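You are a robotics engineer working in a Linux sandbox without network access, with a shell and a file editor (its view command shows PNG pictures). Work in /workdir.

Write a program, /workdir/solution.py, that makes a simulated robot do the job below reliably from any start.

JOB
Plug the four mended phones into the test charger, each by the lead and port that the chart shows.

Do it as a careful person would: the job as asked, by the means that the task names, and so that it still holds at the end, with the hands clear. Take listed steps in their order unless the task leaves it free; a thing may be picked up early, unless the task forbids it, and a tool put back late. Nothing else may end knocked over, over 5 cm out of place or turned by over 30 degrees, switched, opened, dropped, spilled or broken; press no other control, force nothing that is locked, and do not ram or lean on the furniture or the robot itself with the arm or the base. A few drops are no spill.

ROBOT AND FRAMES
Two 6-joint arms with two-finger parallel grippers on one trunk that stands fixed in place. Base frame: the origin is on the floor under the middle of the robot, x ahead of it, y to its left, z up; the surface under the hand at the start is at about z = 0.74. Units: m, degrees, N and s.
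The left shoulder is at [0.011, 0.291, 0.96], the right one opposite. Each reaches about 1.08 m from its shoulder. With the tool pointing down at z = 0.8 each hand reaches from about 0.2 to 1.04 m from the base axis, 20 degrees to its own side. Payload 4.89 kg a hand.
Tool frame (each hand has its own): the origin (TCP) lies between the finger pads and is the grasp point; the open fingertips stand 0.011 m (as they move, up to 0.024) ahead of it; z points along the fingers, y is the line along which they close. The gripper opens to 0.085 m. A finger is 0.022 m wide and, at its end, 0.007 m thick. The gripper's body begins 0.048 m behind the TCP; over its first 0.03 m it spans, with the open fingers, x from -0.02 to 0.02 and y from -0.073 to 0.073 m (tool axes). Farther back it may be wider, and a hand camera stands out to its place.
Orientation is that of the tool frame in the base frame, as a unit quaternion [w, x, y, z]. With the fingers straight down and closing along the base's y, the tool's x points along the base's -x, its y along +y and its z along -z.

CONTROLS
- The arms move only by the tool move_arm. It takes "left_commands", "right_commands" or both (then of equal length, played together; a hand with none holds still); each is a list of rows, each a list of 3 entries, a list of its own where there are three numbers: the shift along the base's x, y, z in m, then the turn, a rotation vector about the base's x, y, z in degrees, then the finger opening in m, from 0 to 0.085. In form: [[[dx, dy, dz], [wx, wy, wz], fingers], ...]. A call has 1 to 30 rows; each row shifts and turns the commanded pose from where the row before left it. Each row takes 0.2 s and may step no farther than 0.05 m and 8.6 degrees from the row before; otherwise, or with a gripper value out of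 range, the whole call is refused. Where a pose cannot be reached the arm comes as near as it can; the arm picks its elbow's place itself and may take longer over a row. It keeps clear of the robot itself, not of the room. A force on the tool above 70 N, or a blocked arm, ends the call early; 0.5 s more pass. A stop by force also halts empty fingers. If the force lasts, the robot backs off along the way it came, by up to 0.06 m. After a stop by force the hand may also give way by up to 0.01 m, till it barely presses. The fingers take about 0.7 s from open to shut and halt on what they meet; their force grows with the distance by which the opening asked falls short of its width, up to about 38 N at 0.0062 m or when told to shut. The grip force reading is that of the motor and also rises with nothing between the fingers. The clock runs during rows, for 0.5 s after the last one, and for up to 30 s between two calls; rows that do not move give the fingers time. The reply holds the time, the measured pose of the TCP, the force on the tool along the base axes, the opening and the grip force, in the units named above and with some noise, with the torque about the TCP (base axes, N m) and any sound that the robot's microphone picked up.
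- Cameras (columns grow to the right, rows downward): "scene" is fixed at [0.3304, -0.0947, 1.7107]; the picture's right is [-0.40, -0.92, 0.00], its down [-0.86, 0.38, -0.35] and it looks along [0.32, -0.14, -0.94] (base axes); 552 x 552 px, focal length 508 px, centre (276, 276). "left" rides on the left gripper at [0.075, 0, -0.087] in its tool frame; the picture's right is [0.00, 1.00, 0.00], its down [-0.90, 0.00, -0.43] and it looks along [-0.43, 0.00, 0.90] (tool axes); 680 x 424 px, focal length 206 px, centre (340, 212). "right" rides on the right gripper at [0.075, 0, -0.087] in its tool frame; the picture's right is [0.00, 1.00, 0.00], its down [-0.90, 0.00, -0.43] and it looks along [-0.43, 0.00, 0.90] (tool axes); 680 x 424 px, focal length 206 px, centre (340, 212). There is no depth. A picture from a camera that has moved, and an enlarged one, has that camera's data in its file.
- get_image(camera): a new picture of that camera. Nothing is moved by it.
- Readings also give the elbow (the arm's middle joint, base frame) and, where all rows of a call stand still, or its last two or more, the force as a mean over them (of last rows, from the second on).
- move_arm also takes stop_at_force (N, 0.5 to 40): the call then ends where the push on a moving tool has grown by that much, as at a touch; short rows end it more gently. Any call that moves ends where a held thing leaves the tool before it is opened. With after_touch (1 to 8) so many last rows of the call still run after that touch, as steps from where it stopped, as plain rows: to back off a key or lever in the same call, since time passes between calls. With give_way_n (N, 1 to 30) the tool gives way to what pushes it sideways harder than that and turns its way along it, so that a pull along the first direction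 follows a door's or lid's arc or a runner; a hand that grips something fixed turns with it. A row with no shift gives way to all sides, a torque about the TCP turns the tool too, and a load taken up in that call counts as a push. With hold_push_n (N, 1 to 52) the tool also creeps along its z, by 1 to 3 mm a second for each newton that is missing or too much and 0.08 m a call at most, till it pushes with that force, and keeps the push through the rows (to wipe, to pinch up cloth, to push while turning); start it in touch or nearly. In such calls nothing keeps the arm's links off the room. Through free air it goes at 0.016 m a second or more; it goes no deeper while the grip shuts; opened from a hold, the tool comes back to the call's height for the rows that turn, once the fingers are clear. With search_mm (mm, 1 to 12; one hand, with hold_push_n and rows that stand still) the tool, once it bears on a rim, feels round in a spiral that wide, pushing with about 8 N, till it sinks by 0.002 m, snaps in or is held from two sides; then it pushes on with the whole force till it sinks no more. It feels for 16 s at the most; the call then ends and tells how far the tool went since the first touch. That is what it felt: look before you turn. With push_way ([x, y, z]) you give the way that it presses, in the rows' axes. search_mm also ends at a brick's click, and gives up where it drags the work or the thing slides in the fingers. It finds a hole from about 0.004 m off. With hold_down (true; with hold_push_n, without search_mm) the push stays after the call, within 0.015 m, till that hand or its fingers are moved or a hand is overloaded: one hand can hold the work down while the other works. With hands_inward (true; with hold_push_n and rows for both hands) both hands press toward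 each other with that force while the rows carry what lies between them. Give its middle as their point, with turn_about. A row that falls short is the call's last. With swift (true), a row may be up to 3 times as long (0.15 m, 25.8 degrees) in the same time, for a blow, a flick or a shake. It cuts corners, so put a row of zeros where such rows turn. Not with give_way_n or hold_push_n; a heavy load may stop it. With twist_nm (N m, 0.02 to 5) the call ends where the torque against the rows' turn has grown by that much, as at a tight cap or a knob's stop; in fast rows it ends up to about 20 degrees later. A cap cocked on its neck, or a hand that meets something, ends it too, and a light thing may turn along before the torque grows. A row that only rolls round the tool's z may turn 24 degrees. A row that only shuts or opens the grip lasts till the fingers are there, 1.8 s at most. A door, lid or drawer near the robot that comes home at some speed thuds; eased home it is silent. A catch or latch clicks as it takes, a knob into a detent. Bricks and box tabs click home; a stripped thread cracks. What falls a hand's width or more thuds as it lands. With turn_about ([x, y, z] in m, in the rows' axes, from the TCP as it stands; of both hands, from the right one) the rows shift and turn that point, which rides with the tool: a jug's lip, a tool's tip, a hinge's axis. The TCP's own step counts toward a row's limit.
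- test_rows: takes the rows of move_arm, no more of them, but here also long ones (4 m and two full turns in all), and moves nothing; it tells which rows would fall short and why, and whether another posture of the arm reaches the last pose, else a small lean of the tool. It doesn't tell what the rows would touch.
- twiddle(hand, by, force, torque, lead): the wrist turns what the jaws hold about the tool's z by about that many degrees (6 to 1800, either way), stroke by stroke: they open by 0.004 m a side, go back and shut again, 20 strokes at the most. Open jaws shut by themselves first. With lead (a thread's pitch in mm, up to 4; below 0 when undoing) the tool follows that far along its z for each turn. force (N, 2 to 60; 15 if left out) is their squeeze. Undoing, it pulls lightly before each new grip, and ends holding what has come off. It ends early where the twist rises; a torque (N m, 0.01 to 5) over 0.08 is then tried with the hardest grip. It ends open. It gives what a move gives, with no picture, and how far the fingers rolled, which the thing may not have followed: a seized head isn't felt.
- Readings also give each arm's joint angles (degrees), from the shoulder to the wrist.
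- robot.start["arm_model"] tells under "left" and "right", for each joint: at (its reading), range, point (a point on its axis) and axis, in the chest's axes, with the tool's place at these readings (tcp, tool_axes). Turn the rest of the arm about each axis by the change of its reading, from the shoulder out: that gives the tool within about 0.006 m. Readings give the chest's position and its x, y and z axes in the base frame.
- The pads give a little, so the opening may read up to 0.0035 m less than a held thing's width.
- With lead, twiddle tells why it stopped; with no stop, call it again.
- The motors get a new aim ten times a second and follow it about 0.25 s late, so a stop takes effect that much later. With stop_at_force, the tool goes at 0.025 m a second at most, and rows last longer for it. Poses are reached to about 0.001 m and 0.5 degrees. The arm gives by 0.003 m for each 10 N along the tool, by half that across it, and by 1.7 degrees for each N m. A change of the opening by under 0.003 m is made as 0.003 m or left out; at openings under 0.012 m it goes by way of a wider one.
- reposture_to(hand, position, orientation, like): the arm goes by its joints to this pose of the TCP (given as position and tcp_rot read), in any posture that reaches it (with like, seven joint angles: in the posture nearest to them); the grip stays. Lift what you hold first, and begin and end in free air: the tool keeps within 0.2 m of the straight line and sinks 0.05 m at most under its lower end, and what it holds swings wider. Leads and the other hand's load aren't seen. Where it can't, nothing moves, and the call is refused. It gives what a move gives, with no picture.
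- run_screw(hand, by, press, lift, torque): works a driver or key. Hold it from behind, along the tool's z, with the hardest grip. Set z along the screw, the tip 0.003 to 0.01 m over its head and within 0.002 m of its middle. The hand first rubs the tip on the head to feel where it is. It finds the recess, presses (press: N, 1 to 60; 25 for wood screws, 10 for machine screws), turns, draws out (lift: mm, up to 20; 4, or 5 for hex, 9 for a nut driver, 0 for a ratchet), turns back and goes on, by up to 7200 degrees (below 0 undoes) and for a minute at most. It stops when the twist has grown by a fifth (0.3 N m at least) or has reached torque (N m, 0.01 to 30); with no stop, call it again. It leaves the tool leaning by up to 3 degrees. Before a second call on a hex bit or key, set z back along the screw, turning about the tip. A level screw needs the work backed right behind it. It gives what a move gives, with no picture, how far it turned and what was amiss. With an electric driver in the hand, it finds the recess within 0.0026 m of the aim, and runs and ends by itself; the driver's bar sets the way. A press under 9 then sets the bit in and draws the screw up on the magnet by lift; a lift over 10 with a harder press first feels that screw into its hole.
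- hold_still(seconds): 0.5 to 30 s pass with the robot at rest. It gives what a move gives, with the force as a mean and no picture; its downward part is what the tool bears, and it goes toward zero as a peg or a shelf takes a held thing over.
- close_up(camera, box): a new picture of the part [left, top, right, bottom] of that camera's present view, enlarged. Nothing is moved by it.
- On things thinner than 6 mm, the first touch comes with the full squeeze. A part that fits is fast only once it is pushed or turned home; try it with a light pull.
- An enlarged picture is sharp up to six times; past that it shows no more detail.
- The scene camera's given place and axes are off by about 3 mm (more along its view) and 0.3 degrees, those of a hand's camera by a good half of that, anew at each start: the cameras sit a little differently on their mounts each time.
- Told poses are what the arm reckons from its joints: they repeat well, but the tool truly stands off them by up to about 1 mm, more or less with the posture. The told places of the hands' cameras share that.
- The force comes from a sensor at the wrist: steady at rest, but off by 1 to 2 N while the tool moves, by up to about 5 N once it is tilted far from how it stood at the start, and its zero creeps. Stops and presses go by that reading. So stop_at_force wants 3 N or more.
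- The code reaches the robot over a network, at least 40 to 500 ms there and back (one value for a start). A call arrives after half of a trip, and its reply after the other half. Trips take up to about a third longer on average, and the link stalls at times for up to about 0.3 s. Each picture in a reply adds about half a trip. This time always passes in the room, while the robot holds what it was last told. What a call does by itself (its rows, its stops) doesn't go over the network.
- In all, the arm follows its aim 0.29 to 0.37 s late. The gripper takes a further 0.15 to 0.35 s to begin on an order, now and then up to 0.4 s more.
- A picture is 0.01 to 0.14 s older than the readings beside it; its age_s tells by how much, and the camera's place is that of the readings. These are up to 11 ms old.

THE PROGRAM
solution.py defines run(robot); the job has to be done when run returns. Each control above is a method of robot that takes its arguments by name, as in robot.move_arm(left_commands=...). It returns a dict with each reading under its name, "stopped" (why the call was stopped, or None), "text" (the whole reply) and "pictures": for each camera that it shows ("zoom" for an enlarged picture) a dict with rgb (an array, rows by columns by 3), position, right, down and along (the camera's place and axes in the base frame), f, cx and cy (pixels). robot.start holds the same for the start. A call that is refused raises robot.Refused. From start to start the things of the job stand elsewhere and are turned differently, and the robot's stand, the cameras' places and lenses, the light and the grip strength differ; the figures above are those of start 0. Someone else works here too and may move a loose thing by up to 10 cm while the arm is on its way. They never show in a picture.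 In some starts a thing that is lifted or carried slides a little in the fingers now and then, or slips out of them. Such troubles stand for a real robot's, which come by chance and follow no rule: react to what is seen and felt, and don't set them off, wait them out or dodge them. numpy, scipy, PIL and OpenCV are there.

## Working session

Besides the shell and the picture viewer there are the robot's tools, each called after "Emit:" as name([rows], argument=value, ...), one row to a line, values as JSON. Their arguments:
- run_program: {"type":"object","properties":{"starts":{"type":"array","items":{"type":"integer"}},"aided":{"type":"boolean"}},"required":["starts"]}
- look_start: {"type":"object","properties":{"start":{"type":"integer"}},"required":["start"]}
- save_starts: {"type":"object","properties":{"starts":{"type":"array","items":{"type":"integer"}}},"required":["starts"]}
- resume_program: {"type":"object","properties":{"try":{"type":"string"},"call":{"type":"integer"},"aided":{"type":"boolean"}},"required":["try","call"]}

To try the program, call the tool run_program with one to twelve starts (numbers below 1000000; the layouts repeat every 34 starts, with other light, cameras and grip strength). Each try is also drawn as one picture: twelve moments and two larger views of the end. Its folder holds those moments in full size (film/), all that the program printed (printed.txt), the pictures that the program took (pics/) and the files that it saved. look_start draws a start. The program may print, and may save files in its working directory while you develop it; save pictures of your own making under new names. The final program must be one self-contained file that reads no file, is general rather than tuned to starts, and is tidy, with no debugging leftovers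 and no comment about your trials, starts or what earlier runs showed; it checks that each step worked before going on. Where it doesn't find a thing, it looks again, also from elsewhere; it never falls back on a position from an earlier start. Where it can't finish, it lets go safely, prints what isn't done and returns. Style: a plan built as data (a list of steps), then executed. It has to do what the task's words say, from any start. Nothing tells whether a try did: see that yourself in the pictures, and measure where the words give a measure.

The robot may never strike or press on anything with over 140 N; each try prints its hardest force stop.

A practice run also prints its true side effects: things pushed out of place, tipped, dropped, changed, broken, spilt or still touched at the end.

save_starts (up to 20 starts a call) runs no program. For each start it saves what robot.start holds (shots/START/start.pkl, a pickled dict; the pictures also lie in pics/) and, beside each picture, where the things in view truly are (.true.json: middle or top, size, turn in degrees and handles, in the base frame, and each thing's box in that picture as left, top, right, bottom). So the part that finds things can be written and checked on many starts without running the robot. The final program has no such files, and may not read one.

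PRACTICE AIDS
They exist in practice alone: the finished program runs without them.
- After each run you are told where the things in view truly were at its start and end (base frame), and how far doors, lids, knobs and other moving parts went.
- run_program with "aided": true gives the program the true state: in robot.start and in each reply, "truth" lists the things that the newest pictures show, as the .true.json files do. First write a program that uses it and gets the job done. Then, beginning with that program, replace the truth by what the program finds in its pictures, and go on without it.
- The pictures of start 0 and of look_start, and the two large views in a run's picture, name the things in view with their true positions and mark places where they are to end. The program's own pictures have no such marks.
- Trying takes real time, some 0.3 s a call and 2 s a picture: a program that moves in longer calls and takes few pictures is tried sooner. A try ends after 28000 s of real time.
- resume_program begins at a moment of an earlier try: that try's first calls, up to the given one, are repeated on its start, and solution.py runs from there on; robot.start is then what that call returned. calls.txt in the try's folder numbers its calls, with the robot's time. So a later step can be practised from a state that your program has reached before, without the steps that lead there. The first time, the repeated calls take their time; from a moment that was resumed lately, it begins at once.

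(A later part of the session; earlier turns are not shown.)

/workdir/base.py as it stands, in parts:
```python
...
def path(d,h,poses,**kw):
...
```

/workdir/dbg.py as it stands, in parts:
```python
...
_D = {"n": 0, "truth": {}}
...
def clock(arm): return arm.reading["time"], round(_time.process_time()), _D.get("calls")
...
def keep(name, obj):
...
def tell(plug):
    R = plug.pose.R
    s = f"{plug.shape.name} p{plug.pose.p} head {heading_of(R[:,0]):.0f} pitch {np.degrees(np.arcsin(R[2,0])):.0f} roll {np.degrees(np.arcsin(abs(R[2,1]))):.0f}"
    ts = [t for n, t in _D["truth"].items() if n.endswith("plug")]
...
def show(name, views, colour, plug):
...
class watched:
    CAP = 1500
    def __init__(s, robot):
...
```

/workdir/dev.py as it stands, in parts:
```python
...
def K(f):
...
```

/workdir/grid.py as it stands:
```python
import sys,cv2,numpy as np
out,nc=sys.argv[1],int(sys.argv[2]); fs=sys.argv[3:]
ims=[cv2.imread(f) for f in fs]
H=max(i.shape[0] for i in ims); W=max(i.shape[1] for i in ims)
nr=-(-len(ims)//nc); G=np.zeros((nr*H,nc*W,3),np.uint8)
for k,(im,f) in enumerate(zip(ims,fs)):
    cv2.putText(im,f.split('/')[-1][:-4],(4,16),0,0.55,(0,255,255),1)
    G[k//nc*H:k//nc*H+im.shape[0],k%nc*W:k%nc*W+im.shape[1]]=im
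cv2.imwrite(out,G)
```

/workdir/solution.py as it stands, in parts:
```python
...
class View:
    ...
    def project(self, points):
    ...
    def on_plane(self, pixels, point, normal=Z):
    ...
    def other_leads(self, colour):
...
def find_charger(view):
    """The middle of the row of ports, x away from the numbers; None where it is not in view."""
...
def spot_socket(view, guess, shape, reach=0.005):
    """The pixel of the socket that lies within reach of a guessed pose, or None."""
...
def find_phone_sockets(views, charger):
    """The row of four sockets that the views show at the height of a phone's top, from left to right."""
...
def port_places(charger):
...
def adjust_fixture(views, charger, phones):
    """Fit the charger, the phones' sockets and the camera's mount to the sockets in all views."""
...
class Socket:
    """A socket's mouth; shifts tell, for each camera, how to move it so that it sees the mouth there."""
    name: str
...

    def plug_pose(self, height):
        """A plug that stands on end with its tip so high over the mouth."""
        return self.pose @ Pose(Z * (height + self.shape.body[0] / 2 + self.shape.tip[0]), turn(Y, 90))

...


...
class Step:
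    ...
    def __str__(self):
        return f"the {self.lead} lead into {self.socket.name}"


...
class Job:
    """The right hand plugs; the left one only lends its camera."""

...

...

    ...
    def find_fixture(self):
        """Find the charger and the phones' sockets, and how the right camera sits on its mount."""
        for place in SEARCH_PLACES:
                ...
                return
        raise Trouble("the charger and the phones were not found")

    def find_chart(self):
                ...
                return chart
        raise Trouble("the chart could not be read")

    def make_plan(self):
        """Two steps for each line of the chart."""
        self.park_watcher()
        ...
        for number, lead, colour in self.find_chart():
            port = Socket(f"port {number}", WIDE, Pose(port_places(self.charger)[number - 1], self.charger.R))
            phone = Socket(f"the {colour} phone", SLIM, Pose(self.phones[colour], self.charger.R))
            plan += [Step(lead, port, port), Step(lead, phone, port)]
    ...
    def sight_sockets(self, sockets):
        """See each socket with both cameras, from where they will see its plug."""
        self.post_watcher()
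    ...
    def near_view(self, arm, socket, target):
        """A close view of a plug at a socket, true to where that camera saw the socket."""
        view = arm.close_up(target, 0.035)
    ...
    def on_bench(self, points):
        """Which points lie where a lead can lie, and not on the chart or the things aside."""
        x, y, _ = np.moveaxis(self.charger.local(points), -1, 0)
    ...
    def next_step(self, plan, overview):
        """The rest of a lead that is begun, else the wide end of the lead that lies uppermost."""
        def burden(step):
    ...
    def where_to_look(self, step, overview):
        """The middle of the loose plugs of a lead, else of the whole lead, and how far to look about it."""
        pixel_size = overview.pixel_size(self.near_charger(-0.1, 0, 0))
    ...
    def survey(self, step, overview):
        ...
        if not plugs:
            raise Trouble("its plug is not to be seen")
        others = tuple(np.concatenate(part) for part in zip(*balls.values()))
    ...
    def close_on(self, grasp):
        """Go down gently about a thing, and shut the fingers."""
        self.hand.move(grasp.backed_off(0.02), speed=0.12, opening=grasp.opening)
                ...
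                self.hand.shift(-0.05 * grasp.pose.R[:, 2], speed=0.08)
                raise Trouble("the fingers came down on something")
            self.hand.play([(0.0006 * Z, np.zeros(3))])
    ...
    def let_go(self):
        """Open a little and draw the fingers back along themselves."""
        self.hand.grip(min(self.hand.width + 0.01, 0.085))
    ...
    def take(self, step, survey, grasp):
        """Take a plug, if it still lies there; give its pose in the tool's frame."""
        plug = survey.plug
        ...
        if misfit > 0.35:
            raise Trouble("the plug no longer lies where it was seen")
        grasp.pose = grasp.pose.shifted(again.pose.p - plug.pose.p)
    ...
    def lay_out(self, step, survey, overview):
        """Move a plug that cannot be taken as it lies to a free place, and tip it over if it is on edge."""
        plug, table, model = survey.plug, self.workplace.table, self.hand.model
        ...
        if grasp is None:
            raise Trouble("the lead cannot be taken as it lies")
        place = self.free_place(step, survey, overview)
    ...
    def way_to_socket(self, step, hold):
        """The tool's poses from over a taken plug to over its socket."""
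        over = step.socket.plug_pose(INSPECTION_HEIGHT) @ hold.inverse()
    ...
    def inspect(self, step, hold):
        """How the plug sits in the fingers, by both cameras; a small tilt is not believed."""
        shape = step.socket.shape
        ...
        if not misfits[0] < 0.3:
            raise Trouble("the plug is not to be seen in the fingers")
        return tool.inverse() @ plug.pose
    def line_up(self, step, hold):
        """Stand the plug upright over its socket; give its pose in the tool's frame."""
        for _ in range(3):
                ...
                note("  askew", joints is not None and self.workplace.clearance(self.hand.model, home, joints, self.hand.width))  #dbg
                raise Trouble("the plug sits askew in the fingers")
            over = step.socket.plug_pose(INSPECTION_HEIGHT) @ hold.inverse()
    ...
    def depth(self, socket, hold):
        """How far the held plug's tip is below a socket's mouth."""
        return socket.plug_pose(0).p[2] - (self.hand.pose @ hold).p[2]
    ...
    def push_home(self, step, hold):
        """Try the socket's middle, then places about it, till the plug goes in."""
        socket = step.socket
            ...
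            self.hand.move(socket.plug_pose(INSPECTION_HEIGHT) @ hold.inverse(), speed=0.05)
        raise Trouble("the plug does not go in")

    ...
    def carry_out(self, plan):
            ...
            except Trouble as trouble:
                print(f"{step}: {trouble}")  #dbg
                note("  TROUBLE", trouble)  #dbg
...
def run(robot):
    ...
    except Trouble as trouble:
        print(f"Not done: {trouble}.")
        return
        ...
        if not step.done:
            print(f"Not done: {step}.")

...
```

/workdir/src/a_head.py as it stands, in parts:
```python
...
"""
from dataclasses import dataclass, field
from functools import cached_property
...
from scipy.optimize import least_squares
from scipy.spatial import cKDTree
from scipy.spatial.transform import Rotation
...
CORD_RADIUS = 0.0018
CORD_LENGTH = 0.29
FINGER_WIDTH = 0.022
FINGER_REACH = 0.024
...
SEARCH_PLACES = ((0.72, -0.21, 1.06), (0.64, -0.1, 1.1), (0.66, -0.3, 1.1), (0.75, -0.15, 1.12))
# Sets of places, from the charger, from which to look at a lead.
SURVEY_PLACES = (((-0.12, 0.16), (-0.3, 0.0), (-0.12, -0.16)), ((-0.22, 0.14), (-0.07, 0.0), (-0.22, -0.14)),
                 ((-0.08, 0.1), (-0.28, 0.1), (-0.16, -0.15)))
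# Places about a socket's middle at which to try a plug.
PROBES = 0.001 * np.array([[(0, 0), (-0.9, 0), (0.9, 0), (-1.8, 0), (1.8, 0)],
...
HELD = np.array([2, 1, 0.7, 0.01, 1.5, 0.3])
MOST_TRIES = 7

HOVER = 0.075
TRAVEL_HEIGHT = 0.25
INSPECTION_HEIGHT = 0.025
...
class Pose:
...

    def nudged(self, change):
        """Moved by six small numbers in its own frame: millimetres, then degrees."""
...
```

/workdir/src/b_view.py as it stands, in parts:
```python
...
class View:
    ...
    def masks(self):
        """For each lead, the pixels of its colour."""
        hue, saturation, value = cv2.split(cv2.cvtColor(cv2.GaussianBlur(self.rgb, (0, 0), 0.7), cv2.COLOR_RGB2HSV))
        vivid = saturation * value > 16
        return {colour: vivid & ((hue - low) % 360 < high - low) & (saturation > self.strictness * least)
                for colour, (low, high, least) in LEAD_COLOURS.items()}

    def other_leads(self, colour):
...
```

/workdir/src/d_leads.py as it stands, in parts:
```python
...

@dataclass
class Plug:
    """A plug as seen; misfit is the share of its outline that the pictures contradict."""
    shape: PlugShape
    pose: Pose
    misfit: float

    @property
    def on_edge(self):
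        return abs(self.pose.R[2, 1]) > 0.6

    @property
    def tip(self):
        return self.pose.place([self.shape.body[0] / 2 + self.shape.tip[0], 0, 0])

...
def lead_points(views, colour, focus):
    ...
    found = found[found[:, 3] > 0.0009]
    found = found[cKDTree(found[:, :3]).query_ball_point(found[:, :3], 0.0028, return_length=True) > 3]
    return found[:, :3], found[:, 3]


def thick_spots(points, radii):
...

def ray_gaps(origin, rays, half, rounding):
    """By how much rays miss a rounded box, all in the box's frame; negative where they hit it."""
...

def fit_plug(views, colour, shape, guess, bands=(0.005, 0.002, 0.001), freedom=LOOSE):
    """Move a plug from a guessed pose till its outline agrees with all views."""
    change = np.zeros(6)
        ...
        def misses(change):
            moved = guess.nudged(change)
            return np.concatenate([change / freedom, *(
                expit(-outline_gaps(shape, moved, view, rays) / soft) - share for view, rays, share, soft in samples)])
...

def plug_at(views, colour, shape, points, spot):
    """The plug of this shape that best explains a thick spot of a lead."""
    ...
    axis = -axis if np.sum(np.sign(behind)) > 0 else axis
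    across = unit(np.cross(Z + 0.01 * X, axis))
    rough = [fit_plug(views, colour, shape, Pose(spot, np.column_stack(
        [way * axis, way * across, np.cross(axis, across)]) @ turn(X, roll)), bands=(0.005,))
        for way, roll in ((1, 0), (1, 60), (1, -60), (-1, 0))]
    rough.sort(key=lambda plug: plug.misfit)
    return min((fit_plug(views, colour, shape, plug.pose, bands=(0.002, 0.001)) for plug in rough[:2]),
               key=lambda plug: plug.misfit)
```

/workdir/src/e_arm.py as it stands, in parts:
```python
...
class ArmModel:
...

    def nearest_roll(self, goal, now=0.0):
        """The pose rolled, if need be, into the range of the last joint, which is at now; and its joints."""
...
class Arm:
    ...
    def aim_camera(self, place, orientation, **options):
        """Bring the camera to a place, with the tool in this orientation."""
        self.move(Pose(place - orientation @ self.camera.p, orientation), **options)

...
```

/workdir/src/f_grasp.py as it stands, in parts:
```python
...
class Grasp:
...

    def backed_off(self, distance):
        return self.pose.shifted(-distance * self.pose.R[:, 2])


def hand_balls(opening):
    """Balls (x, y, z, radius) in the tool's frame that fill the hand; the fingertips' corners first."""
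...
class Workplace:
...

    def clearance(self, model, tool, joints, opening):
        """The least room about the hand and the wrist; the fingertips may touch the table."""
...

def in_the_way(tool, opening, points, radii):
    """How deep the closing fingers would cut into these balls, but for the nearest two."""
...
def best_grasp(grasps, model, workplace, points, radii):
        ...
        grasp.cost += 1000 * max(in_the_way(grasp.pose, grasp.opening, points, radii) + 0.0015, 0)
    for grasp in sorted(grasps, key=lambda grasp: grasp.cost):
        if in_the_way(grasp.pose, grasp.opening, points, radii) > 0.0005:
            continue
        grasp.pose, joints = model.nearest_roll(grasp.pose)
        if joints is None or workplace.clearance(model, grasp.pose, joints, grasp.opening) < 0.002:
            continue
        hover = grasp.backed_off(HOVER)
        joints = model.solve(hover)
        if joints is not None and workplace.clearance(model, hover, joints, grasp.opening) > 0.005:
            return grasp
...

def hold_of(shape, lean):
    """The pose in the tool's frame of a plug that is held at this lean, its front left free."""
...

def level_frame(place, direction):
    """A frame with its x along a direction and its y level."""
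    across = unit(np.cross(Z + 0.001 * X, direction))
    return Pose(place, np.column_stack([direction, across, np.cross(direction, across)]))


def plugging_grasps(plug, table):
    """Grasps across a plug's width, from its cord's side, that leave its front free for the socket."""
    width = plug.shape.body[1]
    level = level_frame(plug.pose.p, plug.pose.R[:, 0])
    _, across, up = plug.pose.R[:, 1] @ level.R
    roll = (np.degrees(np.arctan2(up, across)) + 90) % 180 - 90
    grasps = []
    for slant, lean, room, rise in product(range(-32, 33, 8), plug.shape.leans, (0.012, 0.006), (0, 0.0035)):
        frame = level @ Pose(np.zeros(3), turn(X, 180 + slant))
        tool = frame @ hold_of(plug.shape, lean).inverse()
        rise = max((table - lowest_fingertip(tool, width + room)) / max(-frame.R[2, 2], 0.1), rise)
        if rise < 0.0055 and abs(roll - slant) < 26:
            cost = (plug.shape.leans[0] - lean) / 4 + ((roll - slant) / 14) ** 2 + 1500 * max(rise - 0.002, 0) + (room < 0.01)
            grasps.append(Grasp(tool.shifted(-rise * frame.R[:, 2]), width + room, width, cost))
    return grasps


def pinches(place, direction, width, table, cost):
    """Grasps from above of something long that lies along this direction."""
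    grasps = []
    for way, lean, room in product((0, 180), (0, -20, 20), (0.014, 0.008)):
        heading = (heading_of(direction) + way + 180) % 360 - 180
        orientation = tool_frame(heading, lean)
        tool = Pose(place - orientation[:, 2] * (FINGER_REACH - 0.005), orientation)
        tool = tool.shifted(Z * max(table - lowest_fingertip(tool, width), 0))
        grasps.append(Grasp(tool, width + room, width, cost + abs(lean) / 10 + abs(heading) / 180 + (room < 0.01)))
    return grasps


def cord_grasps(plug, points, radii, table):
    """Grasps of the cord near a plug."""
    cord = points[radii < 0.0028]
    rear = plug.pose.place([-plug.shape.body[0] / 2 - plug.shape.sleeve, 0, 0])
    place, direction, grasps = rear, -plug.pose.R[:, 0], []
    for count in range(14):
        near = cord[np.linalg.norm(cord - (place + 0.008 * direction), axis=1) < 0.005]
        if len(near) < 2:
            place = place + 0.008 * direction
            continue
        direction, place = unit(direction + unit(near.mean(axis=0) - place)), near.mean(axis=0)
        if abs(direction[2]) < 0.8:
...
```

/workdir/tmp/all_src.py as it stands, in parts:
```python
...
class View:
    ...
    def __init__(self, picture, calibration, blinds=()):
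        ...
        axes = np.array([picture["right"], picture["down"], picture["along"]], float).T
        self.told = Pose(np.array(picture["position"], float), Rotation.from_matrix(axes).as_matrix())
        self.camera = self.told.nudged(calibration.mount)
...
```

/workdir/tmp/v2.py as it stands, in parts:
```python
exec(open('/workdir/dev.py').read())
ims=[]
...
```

View /workdir/tmp/g.png

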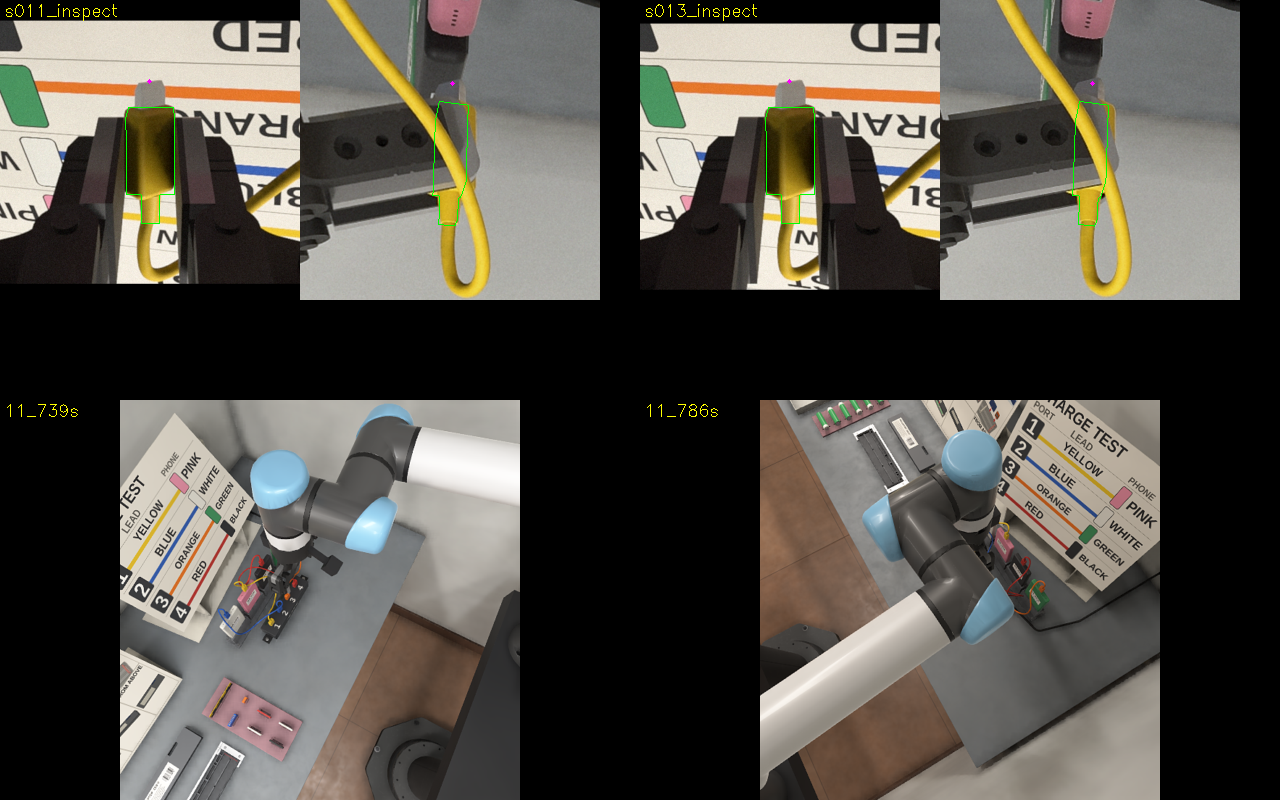

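```bash
cd /workdir; grep -n "STEP\|kept" runs/014_start3/log.txt | cut -c1-60 | tail -n 22 | head -n 14; ls runs/014_start3/*seated.png | tail -n 3;  python3 grid.py tmp/g.png 2 runs/014_start3/pics/441_zoom.png runs/014_start3/pics/439_zoom.png $(ls runs/014_start3/*seated.png | tail -n 2)
```

```text
91:  kept 30 inspect
97:STEP the orange lead into the green phone 0 (466.8, 27, 2
98:  kept 33 survey
103:  kept 36 inspect
109:STEP the orange lead into the green phone 1 (532.4, 30, 
110:  kept 39 survey
113:STEP the orange lead into the green phone 2 (543.1, 30, 
114:  kept 40 survey
118:STEP the red lead into port 4 0 (554.2, 31, 291)
119:  kept 41 survey
125:  kept 44 inspect
131:STEP the red lead into the black phone 0 (629.5, 35, 326
132:  kept 47 survey
137:  kept 50 inspect
runs/014_start3/s038_seated.png
runs/014_start3/s046_seated.png
runs/014_start3/s052_seated.png
```

View /workdir/tmp/g.png

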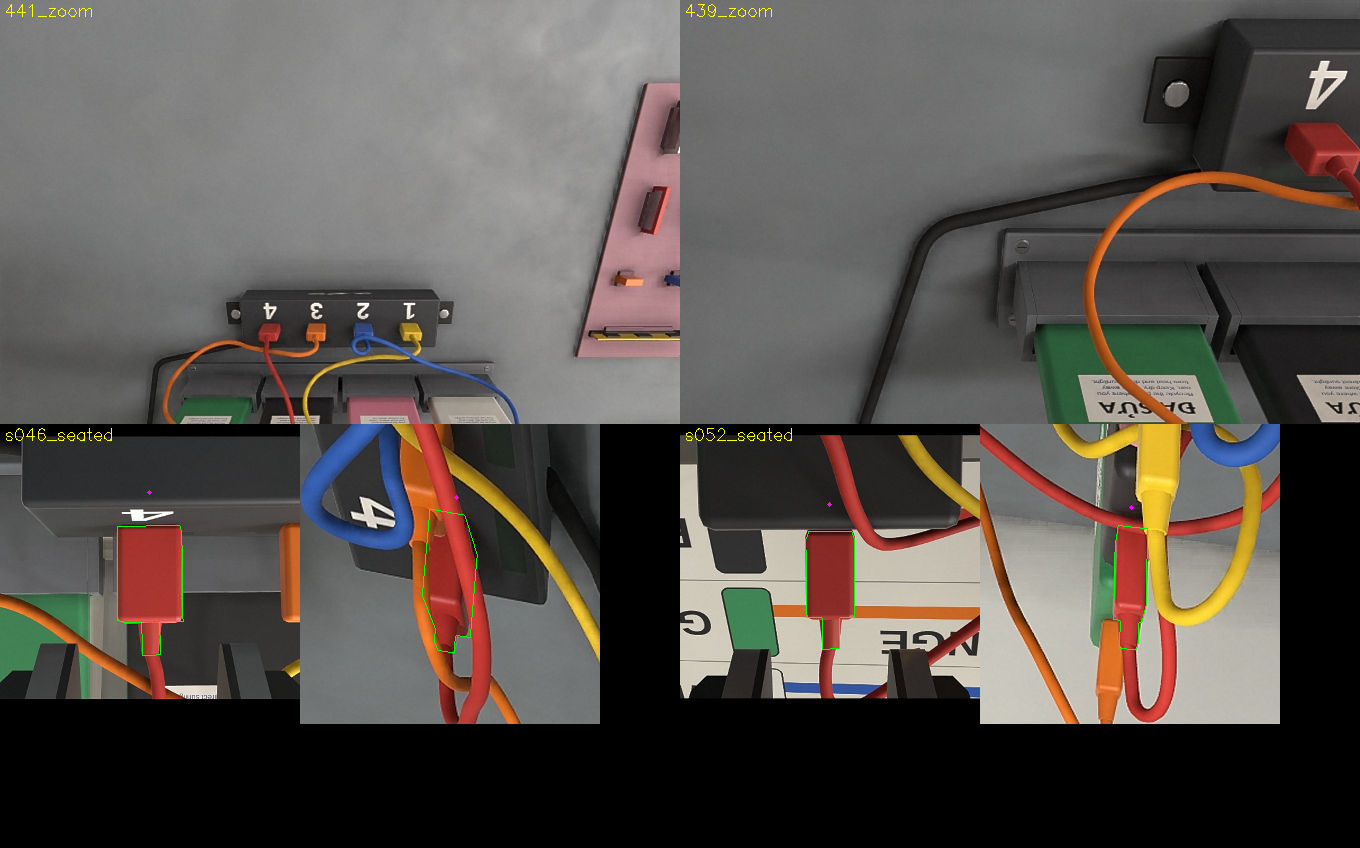

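```bash
cd /workdir; cat > tmp/v3.py <<'E'
exec(open('/workdir/dev.py').read())
def load(f):
    j=json.load(open(f[:-3]+'json')); j['rgb']=cv2.imread(f)[:,:,::-1]
    if 'position' not in j: print(j.keys())
    return View(j,Calibration())
import re
for s in (0,1,3,5,10,31):
    d=f'runs/014_start{s}/pics/'
    fs=sorted(glob.glob(d+'*.png')); L=[f for f in fs if f.endswith('_left.png')][1]; Rr=fs[fs.index(L)-1]
    c=np.array(re.search(r'fixture \(array\(\[(.*?)\]',open(f'runs/014_start{s}/log.txt').read()).group(1).split(','),float)
    out=[]
    for col in ('yellow','blue','red'):
        ls=[]
        for f in (L,Rr):
            v=load(f); v.rgb*=colour_gains(v,Pose(c,np.eye(3)))
            n,lab=cv2.connectedComponents(v.masks[col].astype(np.uint8))
            best=None
            for k in range(1,n):
                px=np.argwhere(lab==k)[:,::-1]
                if len(px)<60: continue
                r=v.rays(px); a=np.degrees(np.arctan2(r[:,2],r[:,0]))
                if a.std()<1.5 and r[:,0].min()>0 and np.ptp(r[:,1]/np.hypot(r[:,0],r[:,2]))>0.3 and (best is None or len(px)>best[0]): best=len(px),np.radians(np.median(a))
            if best: ls.append((v.camera.p[[0,2]],np.array([np.cos(best[1]),np.sin(best[1])])))
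        if len(ls)==2:
            t=np.linalg.solve(np.column_stack([ls[0][1],-ls[1][1]]),ls[1][0]-ls[0][0]); p=ls[0][0]+t[0]*ls[0][1]
            out.append((col,(p-[c[0],0.74]).round(3)))
    print(s,c,out)
E
python3 tmp/v3.py
```

```text
0 [ 0.7253 -0.1645  0.7764] []
1 [ 0.8255 -0.1649  0.7764] []
3 [ 0.7266 -0.2147  0.7774] []
5 [ 0.8257 -0.2148  0.775 ] []
10 [ 0.8265 -0.2156  0.7765] []
31 [ 0.8264 -0.1646  0.7766] []
numpy/_core/fromnumeric.py:3860: RuntimeWarning: Mean of empty slice.
  return _methods._mean(a, axis=axis, dtype=dtype,
numpy/_core/_methods.py:136: RuntimeWarning: invalid value encountered in divide
  ret = um.true_divide(
```

```bash
cd /workdir; sed -i 's/v=load(f); v.rgb\*=colour_gains(v,Pose(c,np.eye(3)))/v=load(f); v.rgb*=colour_gains(load(L if f==L else [g for g in fs if g.endswith("_right.png")][1]),Pose(c,np.eye(3)))/' tmp/v3.py; python3 tmp/v3.py
```

```text
0 [ 0.7253 -0.1645  0.7764] [('yellow', array([0.203, 0.296])), ('blue', array([0.239, 0.241]))]
1 [ 0.8255 -0.1649  0.7764] [('yellow', array([0.32 , 0.298])), ('blue', array([0.214, 0.256])), ('red', array([0.192, 0.155]))]
3 [ 0.7266 -0.2147  0.7774] [('yellow', array([0.3  , 0.298])), ('blue', array([0.218, 0.254])), ('red', array([0.181, 0.156]))]
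5 [ 0.8257 -0.2148  0.775 ] [('yellow', array([0.262, 0.296])), ('blue', array([0.18 , 0.254]))]
10 [ 0.8265 -0.2156  0.7765] [('yellow', array([0.342, 0.295])), ('blue', array([0.195, 0.257])), ('red', array([0.181, 0.156]))]
31 [ 0.8264 -0.1646  0.7766] [('yellow', array([0.25 , 0.296])), ('blue', array([0.29 , 0.238])), ('red', array([0.197, 0.145]))]
```

```bash
cd /workdir; cp -r src tmp/src_014; python3 - <<'E'
import re
def sub(f,a,b):
    s=open(f).read(); assert s.count(a)==1,(f,a,s.count(a)); open(f,'w').write(s.replace(a,b))
sub('src/a_head.py','from dataclasses import','from contextlib import suppress\nfrom dataclasses import')
sub('src/a_head.py','from scipy.spatial import cKDTree','from scipy.sparse.csgraph import dijkstra\nfrom scipy.spatial import cKDTree')
sub('src/a_head.py','CORD_LENGTH = 0.29\n','')
sub('src/a_head.py','MOST_TRIES = 7\n','MOST_TRIES = 10\n')
sub('src/a_head.py','HOVER = 0.075\n','''# The force at which a carry stops, and how far from its other, seated end a plug may be carried.
SNAG_FORCE = 12
TETHER = 0.245

HOVER = 0.075
''')
sub('src/a_head.py','# Places about a socket','''# Places, from the charger, from which to look at the seated plugs.
REVIEW_PLACES = (((-0.2, 0.08, 0.26), (-0.2, -0.08, 0.26)), ((-0.24, 0.0, 0.2), (-0.16, 0.0, 0.34)))
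# Places about a socket''')

sub('src/b_view.py','''        """For each lead, the pixels of its colour."""
        hue, saturation, value = cv2.split(cv2.cvtColor(cv2.GaussianBlur(self.rgb, (0, 0), 0.7), cv2.COLOR_RGB2HSV))
        vivid = saturation * value > 16
        return {colour: vivid & ((hue - low) % 360 < high - low) & (saturation > self.strictness * least)
                for colour, (low, high, least) in LEAD_COLOURS.items()}
''','''        """For each lead, the pixels of its colour, and those beside them that glare has made paler."""
        hue, saturation, value = cv2.split(cv2.cvtColor(cv2.GaussianBlur(self.rgb, (0, 0), 0.7), cv2.COLOR_RGB2HSV))
        masks = {}
        for colour, (low, high, least) in LEAD_COLOURS.items():
            tinted = (saturation * value > 16) & ((hue - low) % 360 < high - low) & (saturation > 0.6 * least)
            sure = tinted & (saturation > self.strictness * least)
            share, light = (cv2.blur(sure * image, (61, 61)) for image in (np.ones_like(value), value))
            masks[colour] = sure | tinted & (share > 0.01) & (value * share > light)
        return masks
''')

sub('src/d_leads.py','''    """Move a plug from a guessed pose till its outline agrees with all views."""''','''    """Move a plug from a guessed pose till its outline agrees with all views, but not into the table."""''')
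sub('src/d_leads.py','freedom=LOOSE):','freedom=LOOSE, table=0.0):')
sub('src/d_leads.py','''            return np.concatenate([change / freedom, *(''','''            sunk = table - 0.0004 - moved.p[2] + np.abs(moved.R[2]) @ shape.body / 2
            return np.concatenate([change / freedom, [max(sunk, 0) / 0.0002], *(''')
sub('src/d_leads.py','def plug_at(views, colour, shape, points, spot):','def plug_at(views, colour, shape, points, spot, table):')
sub('src/d_leads.py','''turn(X, roll)), bands=(0.005,))''','''turn(X, roll)), bands=(0.005,), table=table)''')
sub('src/d_leads.py','''plug.pose, bands=(0.002, 0.001)) for plug in rough[:2]),''','''plug.pose, bands=(0.002, 0.001), table=table) for plug in rough[:2]),''')
E
cat > tmp/v4.py <<'E'
exec(open('/workdir/dev.py').read())
def note(*a): pass
rows=[]
for f in sorted(glob.glob('runs/014_start*/k*_survey.pkl')):
    lead,shape,views,focus=K(f)
    if shape!='slim': continue
    t=_D['truth'][f'{shape} {lead} plug']; c=np.array(t['centre'])
    if c[2]>0.8 or not all(v.shows(c,20) for v in views): continue
    pts,r=lead_points(views,lead,focus)
    sp=[s for s in thick_spots(pts,r) if np.linalg.norm(s-c)<0.012]
    if not sp: print(f,'no spot'); continue
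    import re
    fx=float(re.search(r'fixture \(array\(\[(.*?)\]',open(os.path.dirname(f)+'/log.txt').read()).group(1).split(',')[2])-0.036
    o=[]
    for table in (0,fx):
        p=plug_at(views,lead,SLIM,pts,sp[0],table); o.append(f"mis {p.misfit:.2f} h {1000*(p.pose.p[2]-fx):.1f} roll {np.degrees(np.arcsin(abs(p.pose.R[2,1]))):3.0f} pitch {np.degrees(np.arcsin(p.pose.R[2,0])):3.0f}")
    print(f[9:-11],lead,'true h',round(1000*(c[2]-0.74)),'tilt',t['tilt'],'|',' | '.join(o))
E
timeout 550 python3 tmp/v4.py
```

```text
start0/k007 yellow true h 7 tilt 90 | mis 0.15 h 5.6 roll   3 pitch  -2 | mis 0.15 h 5.6 roll   4 pitch  -2
start0/k014 yellow true h 4 tilt 90 | mis 0.12 h 3.5 roll   5 pitch   0 | mis 0.13 h 3.6 roll   1 pitch   0
start0/k026 blue true h 7 tilt 90 | mis 0.21 h 6.4 roll  33 pitch  -0 | mis 0.21 h 6.4 roll  33 pitch  -0
start0/k028 blue true h 6 tilt 90 | mis 0.08 h 5.8 roll  16 pitch  -1 | mis 0.08 h 5.8 roll  16 pitch  -1
start0/k040 orange true h 4 tilt 90 | mis 0.07 h 4.2 roll   4 pitch   2 | mis 0.07 h 4.1 roll   2 pitch   2
start0/k042 orange true h 5 tilt 90 | mis 0.07 h 4.3 roll   4 pitch   2 | mis 0.07 h 4.3 roll   3 pitch   2
start0/k043 orange true h 5 tilt 90 | mis 0.09 h 4.8 roll   9 pitch   2 | mis 0.09 h 4.9 roll   8 pitch   2
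start0/k050 red true h 8 tilt 85 | mis 0.13 h 7.6 roll   3 pitch  -8 | mis 0.13 h 7.6 roll   3 pitch  -8
start0/k052 red true h 4 tilt 90 | mis 0.08 h 3.4 roll   2 pitch   2 | mis 0.08 h 3.6 roll   0 pitch   1
start0/k058 orange true h 4 tilt 90 | mis 0.08 h 4.2 roll   3 pitch   2 | mis 0.08 h 4.2 roll   3 pitch   2
start0/k059 orange true h 4 tilt 90 | mis 0.08 h 3.6 roll  37 pitch   2 | mis 0.08 h 3.6 roll   0 pitch   1
start1/k007 yellow true h 8 tilt 90 | mis 0.14 h 6.9 roll  37 pitch  -2 | mis 0.14 h 6.9 roll  37 pitch  -1
start1/k014 yellow true h 8 tilt 85 | mis 0.20 h 8.0 roll  65 pitch  -6 | mis 0.20 h 8.1 roll  66 pitch  -5
start1/k016 yellow true h 5 tilt 85 | mis 0.16 h 5.2 roll   2 pitch  -4 | mis 0.16 h 5.2 roll   2 pitch  -4
start1/k028 blue true h 7 tilt 90 | mis 0.17 h 6.8 roll  58 pitch  -1 | mis 0.17 h 7.1 roll  59 pitch  -0
start1/k030 blue true h 7 tilt 88 | mis 0.11 h 7.2 roll  86 pitch  -2 | mis 0.11 h 7.3 roll  86 pitch  -2
start1/k032 blue true h 6 tilt 90 | mis 0.08 h 5.8 roll  11 pitch   0 | mis 0.08 h 5.8 roll  11 pitch   0
start1/k044 orange true h 4 tilt 90 | mis 0.09 h 4.3 roll   6 pitch   2 | mis 0.09 h 4.3 roll   4 pitch   2
start1/k058 red true h 10 tilt 62 | mis 0.08 h 8.6 roll   1 pitch -27 | mis 0.08 h 8.6 roll   2 pitch -27
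start10/k007 yellow true h 6 tilt 90 | mis 0.09 h 6.1 roll   7 pitch  -1 | mis 0.09 h 6.1 roll   4 pitch  -1
start10/k019 blue true h 8 tilt 90 | mis 0.08 h 7.1 roll  56 pitch  -2 | mis 0.09 h 7.2 roll  56 pitch  -1
start10/k021 blue true h 4 tilt 90 | mis 0.09 h 3.1 roll   1 pitch   1 | mis 0.09 h 3.3 roll   0 pitch   0
start10/k033 orange true h 4 tilt 89 | mis 0.08 h 3.2 roll   1 pitch  -1 | mis 0.09 h 3.4 roll   0 pitch  -0
start10/k035 orange true h 4 tilt 90 | mis 0.08 h 3.1 roll   3 pitch   1 | mis 0.08 h 3.3 roll   0 pitch   0
start10/k041 orange true h 4 tilt 90 | mis 0.11 h 3.7 roll   1 pitch   3 | mis 0.11 h 3.8 roll   0 pitch   2
start3/k007 yellow true h 4 tilt 90 | mis 0.14 h 4.7 roll   2 pitch   5 | mis 0.14 h 4.7 roll   2 pitch   5
start3/k009 yellow true h 4 tilt 89 | mis 0.12 h 3.4 roll   5 pitch   1 | mis 0.13 h 3.5 roll   0 pitch   0
start3/k021 blue true h 4 tilt 90 | mis 0.07 h 3.8 roll   1 pitch   3 | mis 0.08 h 3.9 roll   0 pitch   2
start3/k033 orange true h 4 tilt 90 | mis 0.07 h 3.7 roll   1 pitch   2 | mis 0.08 h 3.7 roll   0 pitch   1
start3/k047 red true h 6 tilt 83 | mis 0.08 h 4.9 roll   8 pitch  -7 | mis 0.08 h 5.0 roll   1 pitch  -7
start31/k007 yellow true h 8 tilt 90 | mis 0.15 h 6.7 roll  39 pitch  -2 | mis 0.15 h 6.8 roll  39 pitch  -1
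start31/k012 yellow true h 4 tilt 88 | mis 0.16 h 4.5 roll   7 pitch  -3 | mis 0.16 h 4.6 roll   6 pitch  -2
start31/k024 blue true h 6 tilt 90 | mis 0.18 h 6.0 roll  78 pitch   0 | mis 0.21 h 5.7 roll  24 pitch   0
start31/k026 blue true h 7 tilt 88 | mis 0.11 h 6.9 roll  87 pitch  -2 | mis 0.11 h 6.9 roll  87 pitch  -3
start31/k028 blue true h 6 tilt 90 | mis 0.09 h 5.6 roll  11 pitch   0 | mis 0.09 h 5.6 roll  11 pitch   0
start31/k040 orange true h 4 tilt 90 | mis 0.08 h 4.0 roll   2 pitch   2 | mis 0.08 h 4.0 roll   1 pitch   1
start31/k056 red true h 7 tilt 89 | mis 0.10 h 6.6 roll  89 pitch  -0 | mis 0.10 h 6.6 roll  89 pitch  -0
start31/k058 red true h 7 tilt 87 | mis 0.13 h 6.4 roll  86 pitch  -3 | mis 0.13 h 6.6 roll  87 pitch  -2
start31/k059 red true h 7 tilt 87 | mis 0.15 h 7.1 roll  50 pitch  -4 | mis 0.15 h 7.4 roll  49 pitch  -2
start31/k061 red true h 7 tilt 88 | mis 0.22 h 6.5 roll  25 pitch  -1 | mis 0.15 h 7.2 roll  77 pitch  -2
start31/k063 red true h 7 tilt 88 | mis 0.13 h 6.6 roll  88 pitch  -2 | mis 0.13 h 6.6 roll  88 pitch  -2
start31/k064 red true h 7 tilt 88 | mis 0.16 h 6.5 roll  49 pitch  -4 | mis 0.15 h 7.1 roll  49 pitch  -1
start5/k007 yellow true h 7 tilt 89 | mis 0.17 h 6.8 roll  26 pitch  -0 | mis 0.17 h 6.8 roll  25 pitch  -0
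start5/k010 yellow true h 7 tilt 88 | mis 0.18 h 7.9 roll  67 pitch  -3 | mis 0.18 h 7.9 roll  67 pitch  -3
start5/k012 yellow true h 8 tilt 83 | mis 0.17 h 7.8 roll  38 pitch  -7 | mis 0.17 h 7.9 roll  38 pitch  -6
start5/k021 blue true h 4 tilt 90 | mis 0.08 h 4.1 roll   2 pitch   0 | mis 0.08 h 4.1 roll   2 pitch   0
start5/k033 orange true h 4 tilt 90 | mis 0.09 h 4.4 roll   4 pitch   4 | mis 0.09 h 4.4 roll   2 pitch   3
start5/k047 red true h 7 tilt 90 | mis 0.06 h 6.0 roll  20 pitch   1 | mis 0.06 h 6.0 roll  20 pitch   1
start5/k053 yellow true h 4 tilt 90 | mis 0.12 h 4.0 roll   4 pitch   1 | mis 0.12 h 4.0 roll   3 pitch   1
```

```bash
cd /workdir; python3 - <<'E'
def sub(f,a,b):
    s=open(f).read(); assert s.count(a)==1,(f,a,s.count(a)); open(f,'w').write(s.replace(a,b))
def between(f,a,b,new):
    s=open(f).read(); i=s.index(a); j=s.index(b,i) if b else len(s); open(f,'w').write(s[:i]+new+s[j:])

between('src/a_head.py','# Sets of places, from the charger, from which to look at a lead.','# Places, from the charger, from which to look at the seated',
'''# Sets of places from which to look at a lead: ahead of the charger, beside the lead, over the table.
SURVEY_PLACES = (((-0.14, 0.3, 0.3), (-0.3, 0.0, 0.35), (-0.14, -0.26, 0.3)),
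                 ((-0.24, 0.26, 0.29), (-0.08, 0.0, 0.35), (-0.24, -0.24, 0.29)),
                 ((-0.08, 0.1, 0.35), (-0.28, 0.12, 0.33), (-0.16, -0.15, 0.35)))
''')

between('src/d_leads.py','    @property\n    def on_edge','    @property\n    def tip','''    @property
    def roll(self):
        """By how many degrees, from -90 to 90, it is rolled about its length out of lying flat."""
        _, across, up = self.pose.R[:, 1] @ level_frame(self.pose.p, self.pose.R[:, 0]).R
        return (np.degrees(np.arctan2(up, across)) + 90) % 180 - 90

''')
sub('src/d_leads.py','''    @property
    def tip(self):
        return self.pose.place([self.shape.body[0] / 2 + self.shape.tip[0], 0, 0])
''','''    @property  #dbg
    def tip(self):  #dbg
        return self.pose.place([self.shape.body[0] / 2 + self.shape.tip[0], 0, 0])  #dbg
''')
sub('src/d_leads.py','''    across = unit(np.cross(Z + 0.01 * X, axis))
    rough = [fit_plug(views, colour, shape, Pose(spot, np.column_stack(
        [way * axis, way * across, np.cross(axis, across)]) @ turn(X, roll)), bands=(0.005,), table=table)
        for way, roll in ((1, 0), (1, 60), (1, -60), (-1, 0))]
''','''    guesses = [level_frame(spot, way * axis) @ Pose(np.zeros(3), turn(X, roll))
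               for way, roll in ((1, 0), (1, 40), (1, -40), (1, 90), (-1, 0))]
    rough = [fit_plug(views, colour, shape, guess, bands=(0.005,), table=table) for guess in guesses]
''')
sub('src/d_leads.py','for plug in rough[:2]),','for plug in rough[:3]),')
sub('src/d_leads.py','def ray_gaps(','''def lengths_along(points, start):
    """How far along a lead each of its points is from the one nearest to start; small gaps are bridged."""
    tree = cKDTree(points)
    return dijkstra(tree.sparse_distance_matrix(tree, 0.012).tocsr(), indices=tree.query(start)[1])


def ray_gaps(''')

between('src/f_grasp.py','def level_frame','def plugging_grasps','')
sub('src/a_head.py','''@dataclass
class Box:''','''def level_frame(place, direction):
    """A frame with its x along a direction and its y level."""
    across = unit(np.cross(Z + 0.001 * X, direction))
    return Pose(place, np.column_stack([direction, across, np.cross(direction, across)]))


@dataclass
class Box:''')

between('src/f_grasp.py','@dataclass\nclass Grasp','def hand_balls','''@dataclass
class Grasp:
    """Where the tool closes, and from what opening; part is what it takes, behind how far that is from the plug."""
    pose: Pose
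    opening: float
    cost: float
    part: Pose
    behind: float = 0.0


''')
sub('src/a_head.py','''    def nudged(self, change):''','''    def backed_off(self, distance):
        return self.shifted(-distance * self.R[:, 2])

    def nudged(self, change):''')
between('src/f_grasp.py','    def clearance(self','def in_the_way','''    def clearance(self, model, tool, opening):
        """The least room about the hand, the wrist and the forearm; the fingertips may touch the table."""
        joints = model.solve(tool)
        if joints is None:
            return -np.inf
        balls = hand_balls(opening)
        elbow, *wrist = model.forward(joints)[1][2:5]
        middles = np.vstack([tool.place(balls[:, :3]), wrist, np.linspace(elbow, wrist[0], 5)])
        radii = np.r_[balls[:, 3], 0.065, 0.06, np.full(5, 0.06)]
        return min(np.min(middles[8:, 2] - radii[8:]) - self.table + 0.002,
                   *(np.min(box.distance(middles) - radii) for box in self.fixtures + self.surroundings))

    def admits(self, model, tool, opening):
        """Whether the hand can come to a pose along its fingers, and leave it so."""
        return (self.clearance(model, tool, opening) > 0.002
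                and self.clearance(model, tool.backed_off(HOVER), opening) > 0.005)


''')
between('src/f_grasp.py','    for grasp in sorted(grasps','def hold_of','''    for grasp in sorted(grasps, key=lambda grasp: grasp.cost):
        if in_the_way(grasp.pose, grasp.opening, points, radii) < 0.0005:
            grasp.pose, joints = model.nearest_roll(grasp.pose)
            if joints is not None and workplace.admits(model, grasp.pose, grasp.opening):
                return grasp
    return None


''')
between('src/f_grasp.py','def plugging_grasps',None,'''def plugging_grasps(plug, table):
    """Grasps across a plug's width, from its cord's side, that leave its front free for the socket."""
    width = plug.shape.body[1]
    level = level_frame(plug.pose.p, plug.pose.R[:, 0])
    grasps = []
    for slant, lean, room, rise in product(range(-32, 33, 8), plug.shape.leans, (0.012, 0.006), (0, 0.0035)):
        frame = level @ Pose(np.zeros(3), turn(X, 180 + slant))
        tool = frame @ hold_of(plug.shape, lean).inverse()
        rise = max((table - lowest_fingertip(tool, width + room)) / max(-frame.R[2, 2], 0.1), rise)
        askew = abs(plug.roll - slant)
        if rise < 0.0055 and askew < 14:
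            cost = (plug.shape.leans[0] - lean) / 4 + (askew / 8) ** 2 + 1500 * max(rise - 0.002, 0) + (room < 0.01)
            grasps.append(Grasp(tool.shifted(-rise * frame.R[:, 2]), width + room, cost, plug.pose))
    return grasps


def pinches(place, direction, width, table, behind=0.0):
    """Grasps from above of a part of a lead that lies along this direction."""
    part, grasps = Pose(place, turn(Z, heading_of(direction))), []
    for way, lean, room in product((0, 180), (0, -20, 20), (0.014, 0.008)):
        heading = (heading_of(direction) + way + 180) % 360 - 180
        orientation = tool_frame(heading, lean)
        tool = Pose(place - orientation[:, 2] * (FINGER_REACH - 0.005), orientation)
        tool = tool.shifted(Z * max(table - lowest_fingertip(tool, width), 0))
        cost = 100 * behind + abs(lean) / 10 + abs(heading) / 180 + (room < 0.01)
        grasps.append(Grasp(tool, width + room, cost, part, behind))
    return grasps


def cord_pinches(points, radii, plug_place, table):
    """Grasps all along a cord, as far as it can be followed from a plug's place."""
    lengths = lengths_along(points, plug_place)
    grasps = []
    for behind in np.arange(0.034, 0.2, 0.008):
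        ahead, here, after = (np.abs(lengths - behind - by) < 0.003 for by in (-0.006, 0, 0.006))
        if ahead.any() and here.any() and after.any() and np.ptp(points[here], axis=0).max() < 0.012 and radii[here].max() < 0.0032:
            direction = unit(points[ahead].mean(axis=0) - points[after].mean(axis=0))
            if abs(direction[2]) < 0.8:
                grasps += pinches(points[here].mean(axis=0), direction, 2 * CORD_RADIUS, table, behind)
    return grasps


''')

sub('src/e_arm.py','''    def nearest_roll(self''','''    def drawn_in(self, goal):
        """The pose, brought toward the shoulder as far as the arm needs to reach it with a bent elbow."""
        for _ in range(12):
            joints = self.solve(goal)
            if joints is not None and joints[2] > 20:
                break
            goal = goal.shifted(0.02 * unit((self.points[0] - goal.p) * [1, 1, 0]))
        return goal

    def nearest_roll(self''')
sub('src/e_arm.py','''        """Bring the camera to a place, with the tool in this orientation."""
        self.move(Pose(place - orientation @ self.camera.p, orientation), **options)''','''        """Bring the camera to a place, or as near as the arm reaches, with the tool in this orientation."""
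        self.move(self.model.drawn_in(Pose(place - orientation @ self.camera.p, orientation)), **options)''')
sub('src/d_leads.py','''    found = found[cKDTree(found[:, :3]).query_ball_point(found[:, :3], 0.0028, return_length=True) > 3]
''','''    found = found[cKDTree(found[:, :3]).query_ball_point(found[:, :3], 0.0028, return_length=True) > 3]
    found = found[np.argsort(-found[:, 3])]
    found = found[np.unique(np.round(found[:, :3] / 0.0015), axis=0, return_index=True)[1]]
''')
E
cat > src/g_job.py <<'E'
# ---------------------------------------------------------------- the job

@dataclass
class Socket:
    """A socket's mouth; shifts tell, for each camera, how to move it so that it sees the mouth there."""
    name: str
    shape: PlugShape
    pose: Pose
    shifts: dict = field(default_factory=dict)

    def plug_pose(self, height):
        """A plug that stands on end with its tip so high over the mouth."""
        return self.pose @ Pose(Z * (height + self.shape.body[0] / 2 + self.shape.tip[0]), turn(Y, 90))

    @property
    def seated(self):
        return self.plug_pose(-self.shape.tip[0])

    def shift_in(self, view, reach):
        """How to move a view's camera so that it sees the mouth where it is; None if it does not see it."""
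        pixel = spot_socket(view, self.pose, self.shape, reach)
        if pixel is None:
            return None
        ray, offset = view.rays(pixel), self.pose.p - view.camera.p
        return offset - ray * (offset @ ray)


@dataclass(eq=False)
class Step:
    """Put one end of a lead into a socket; mate is the step for its other end.

    gap is by how much the plug stands short of home in the socket, None while it is elsewhere.
    """
    lead: str
    socket: Socket
    mate: "Step" = None
    gap: float = None
    tries: int = 0
    balked: bool = False
    tipping: float = -52

    def __str__(self):
        return f"the {self.lead} lead into {self.socket.name}"

    @property
    def done(self):
        return self.gap is not None and self.gap < 0.0025

    @property
    def anchor(self):
        """Where the cord leaves the lead's other plug, if that is in its socket."""
        return self.mate.socket.seated.p + 0.025 * Z if self.mate.gap is not None else None


@dataclass
class Survey:
    """A plug (None if it is hidden), the views about it, and its own and the other leads as balls."""
    plug: Plug
    views: list
    own: tuple
    others: tuple

    def with_others(self, chosen):
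        return tuple(np.concatenate([own[chosen], others]) for own, others in zip(self.own, self.others))

    def about_plug(self):
        """The balls of all leads but those of the plug itself."""
        outer = Box(self.plug.pose.shifted(-0.008 * self.plug.pose.R[:, 0]), np.add(self.plug.shape.body, [0.016, 0, 0]))
        return self.with_others(outer.distance(self.own[0]) > 0.004)

    def about_cord(self):
        """The balls of all leads but those of this one's cord."""
        return self.with_others(self.own[1] > 0.0032)


class Job:
    """The right hand plugs; the left one only lends its camera."""

    def __init__(self, robot):
        self.hand, self.watcher = Arm(robot, "right"), Arm(robot, "left")
        self.charger = self.phones = self.workplace = None

    # ------------------------------------------------------------ looking about

    def near_charger(self, x, y, height):
        return self.charger.place([x, y, height - CHARGER_SIZE[2]])

    def park_watcher(self):
        park = Pose(np.array([0.55, 0.45, 1.1]), tool_frame(-70, 58))
        if np.linalg.norm(self.watcher.pose.p - park.p) > 0.01:
            self.watcher.move(park, opening=0.02)

    def post_watcher(self, shape):
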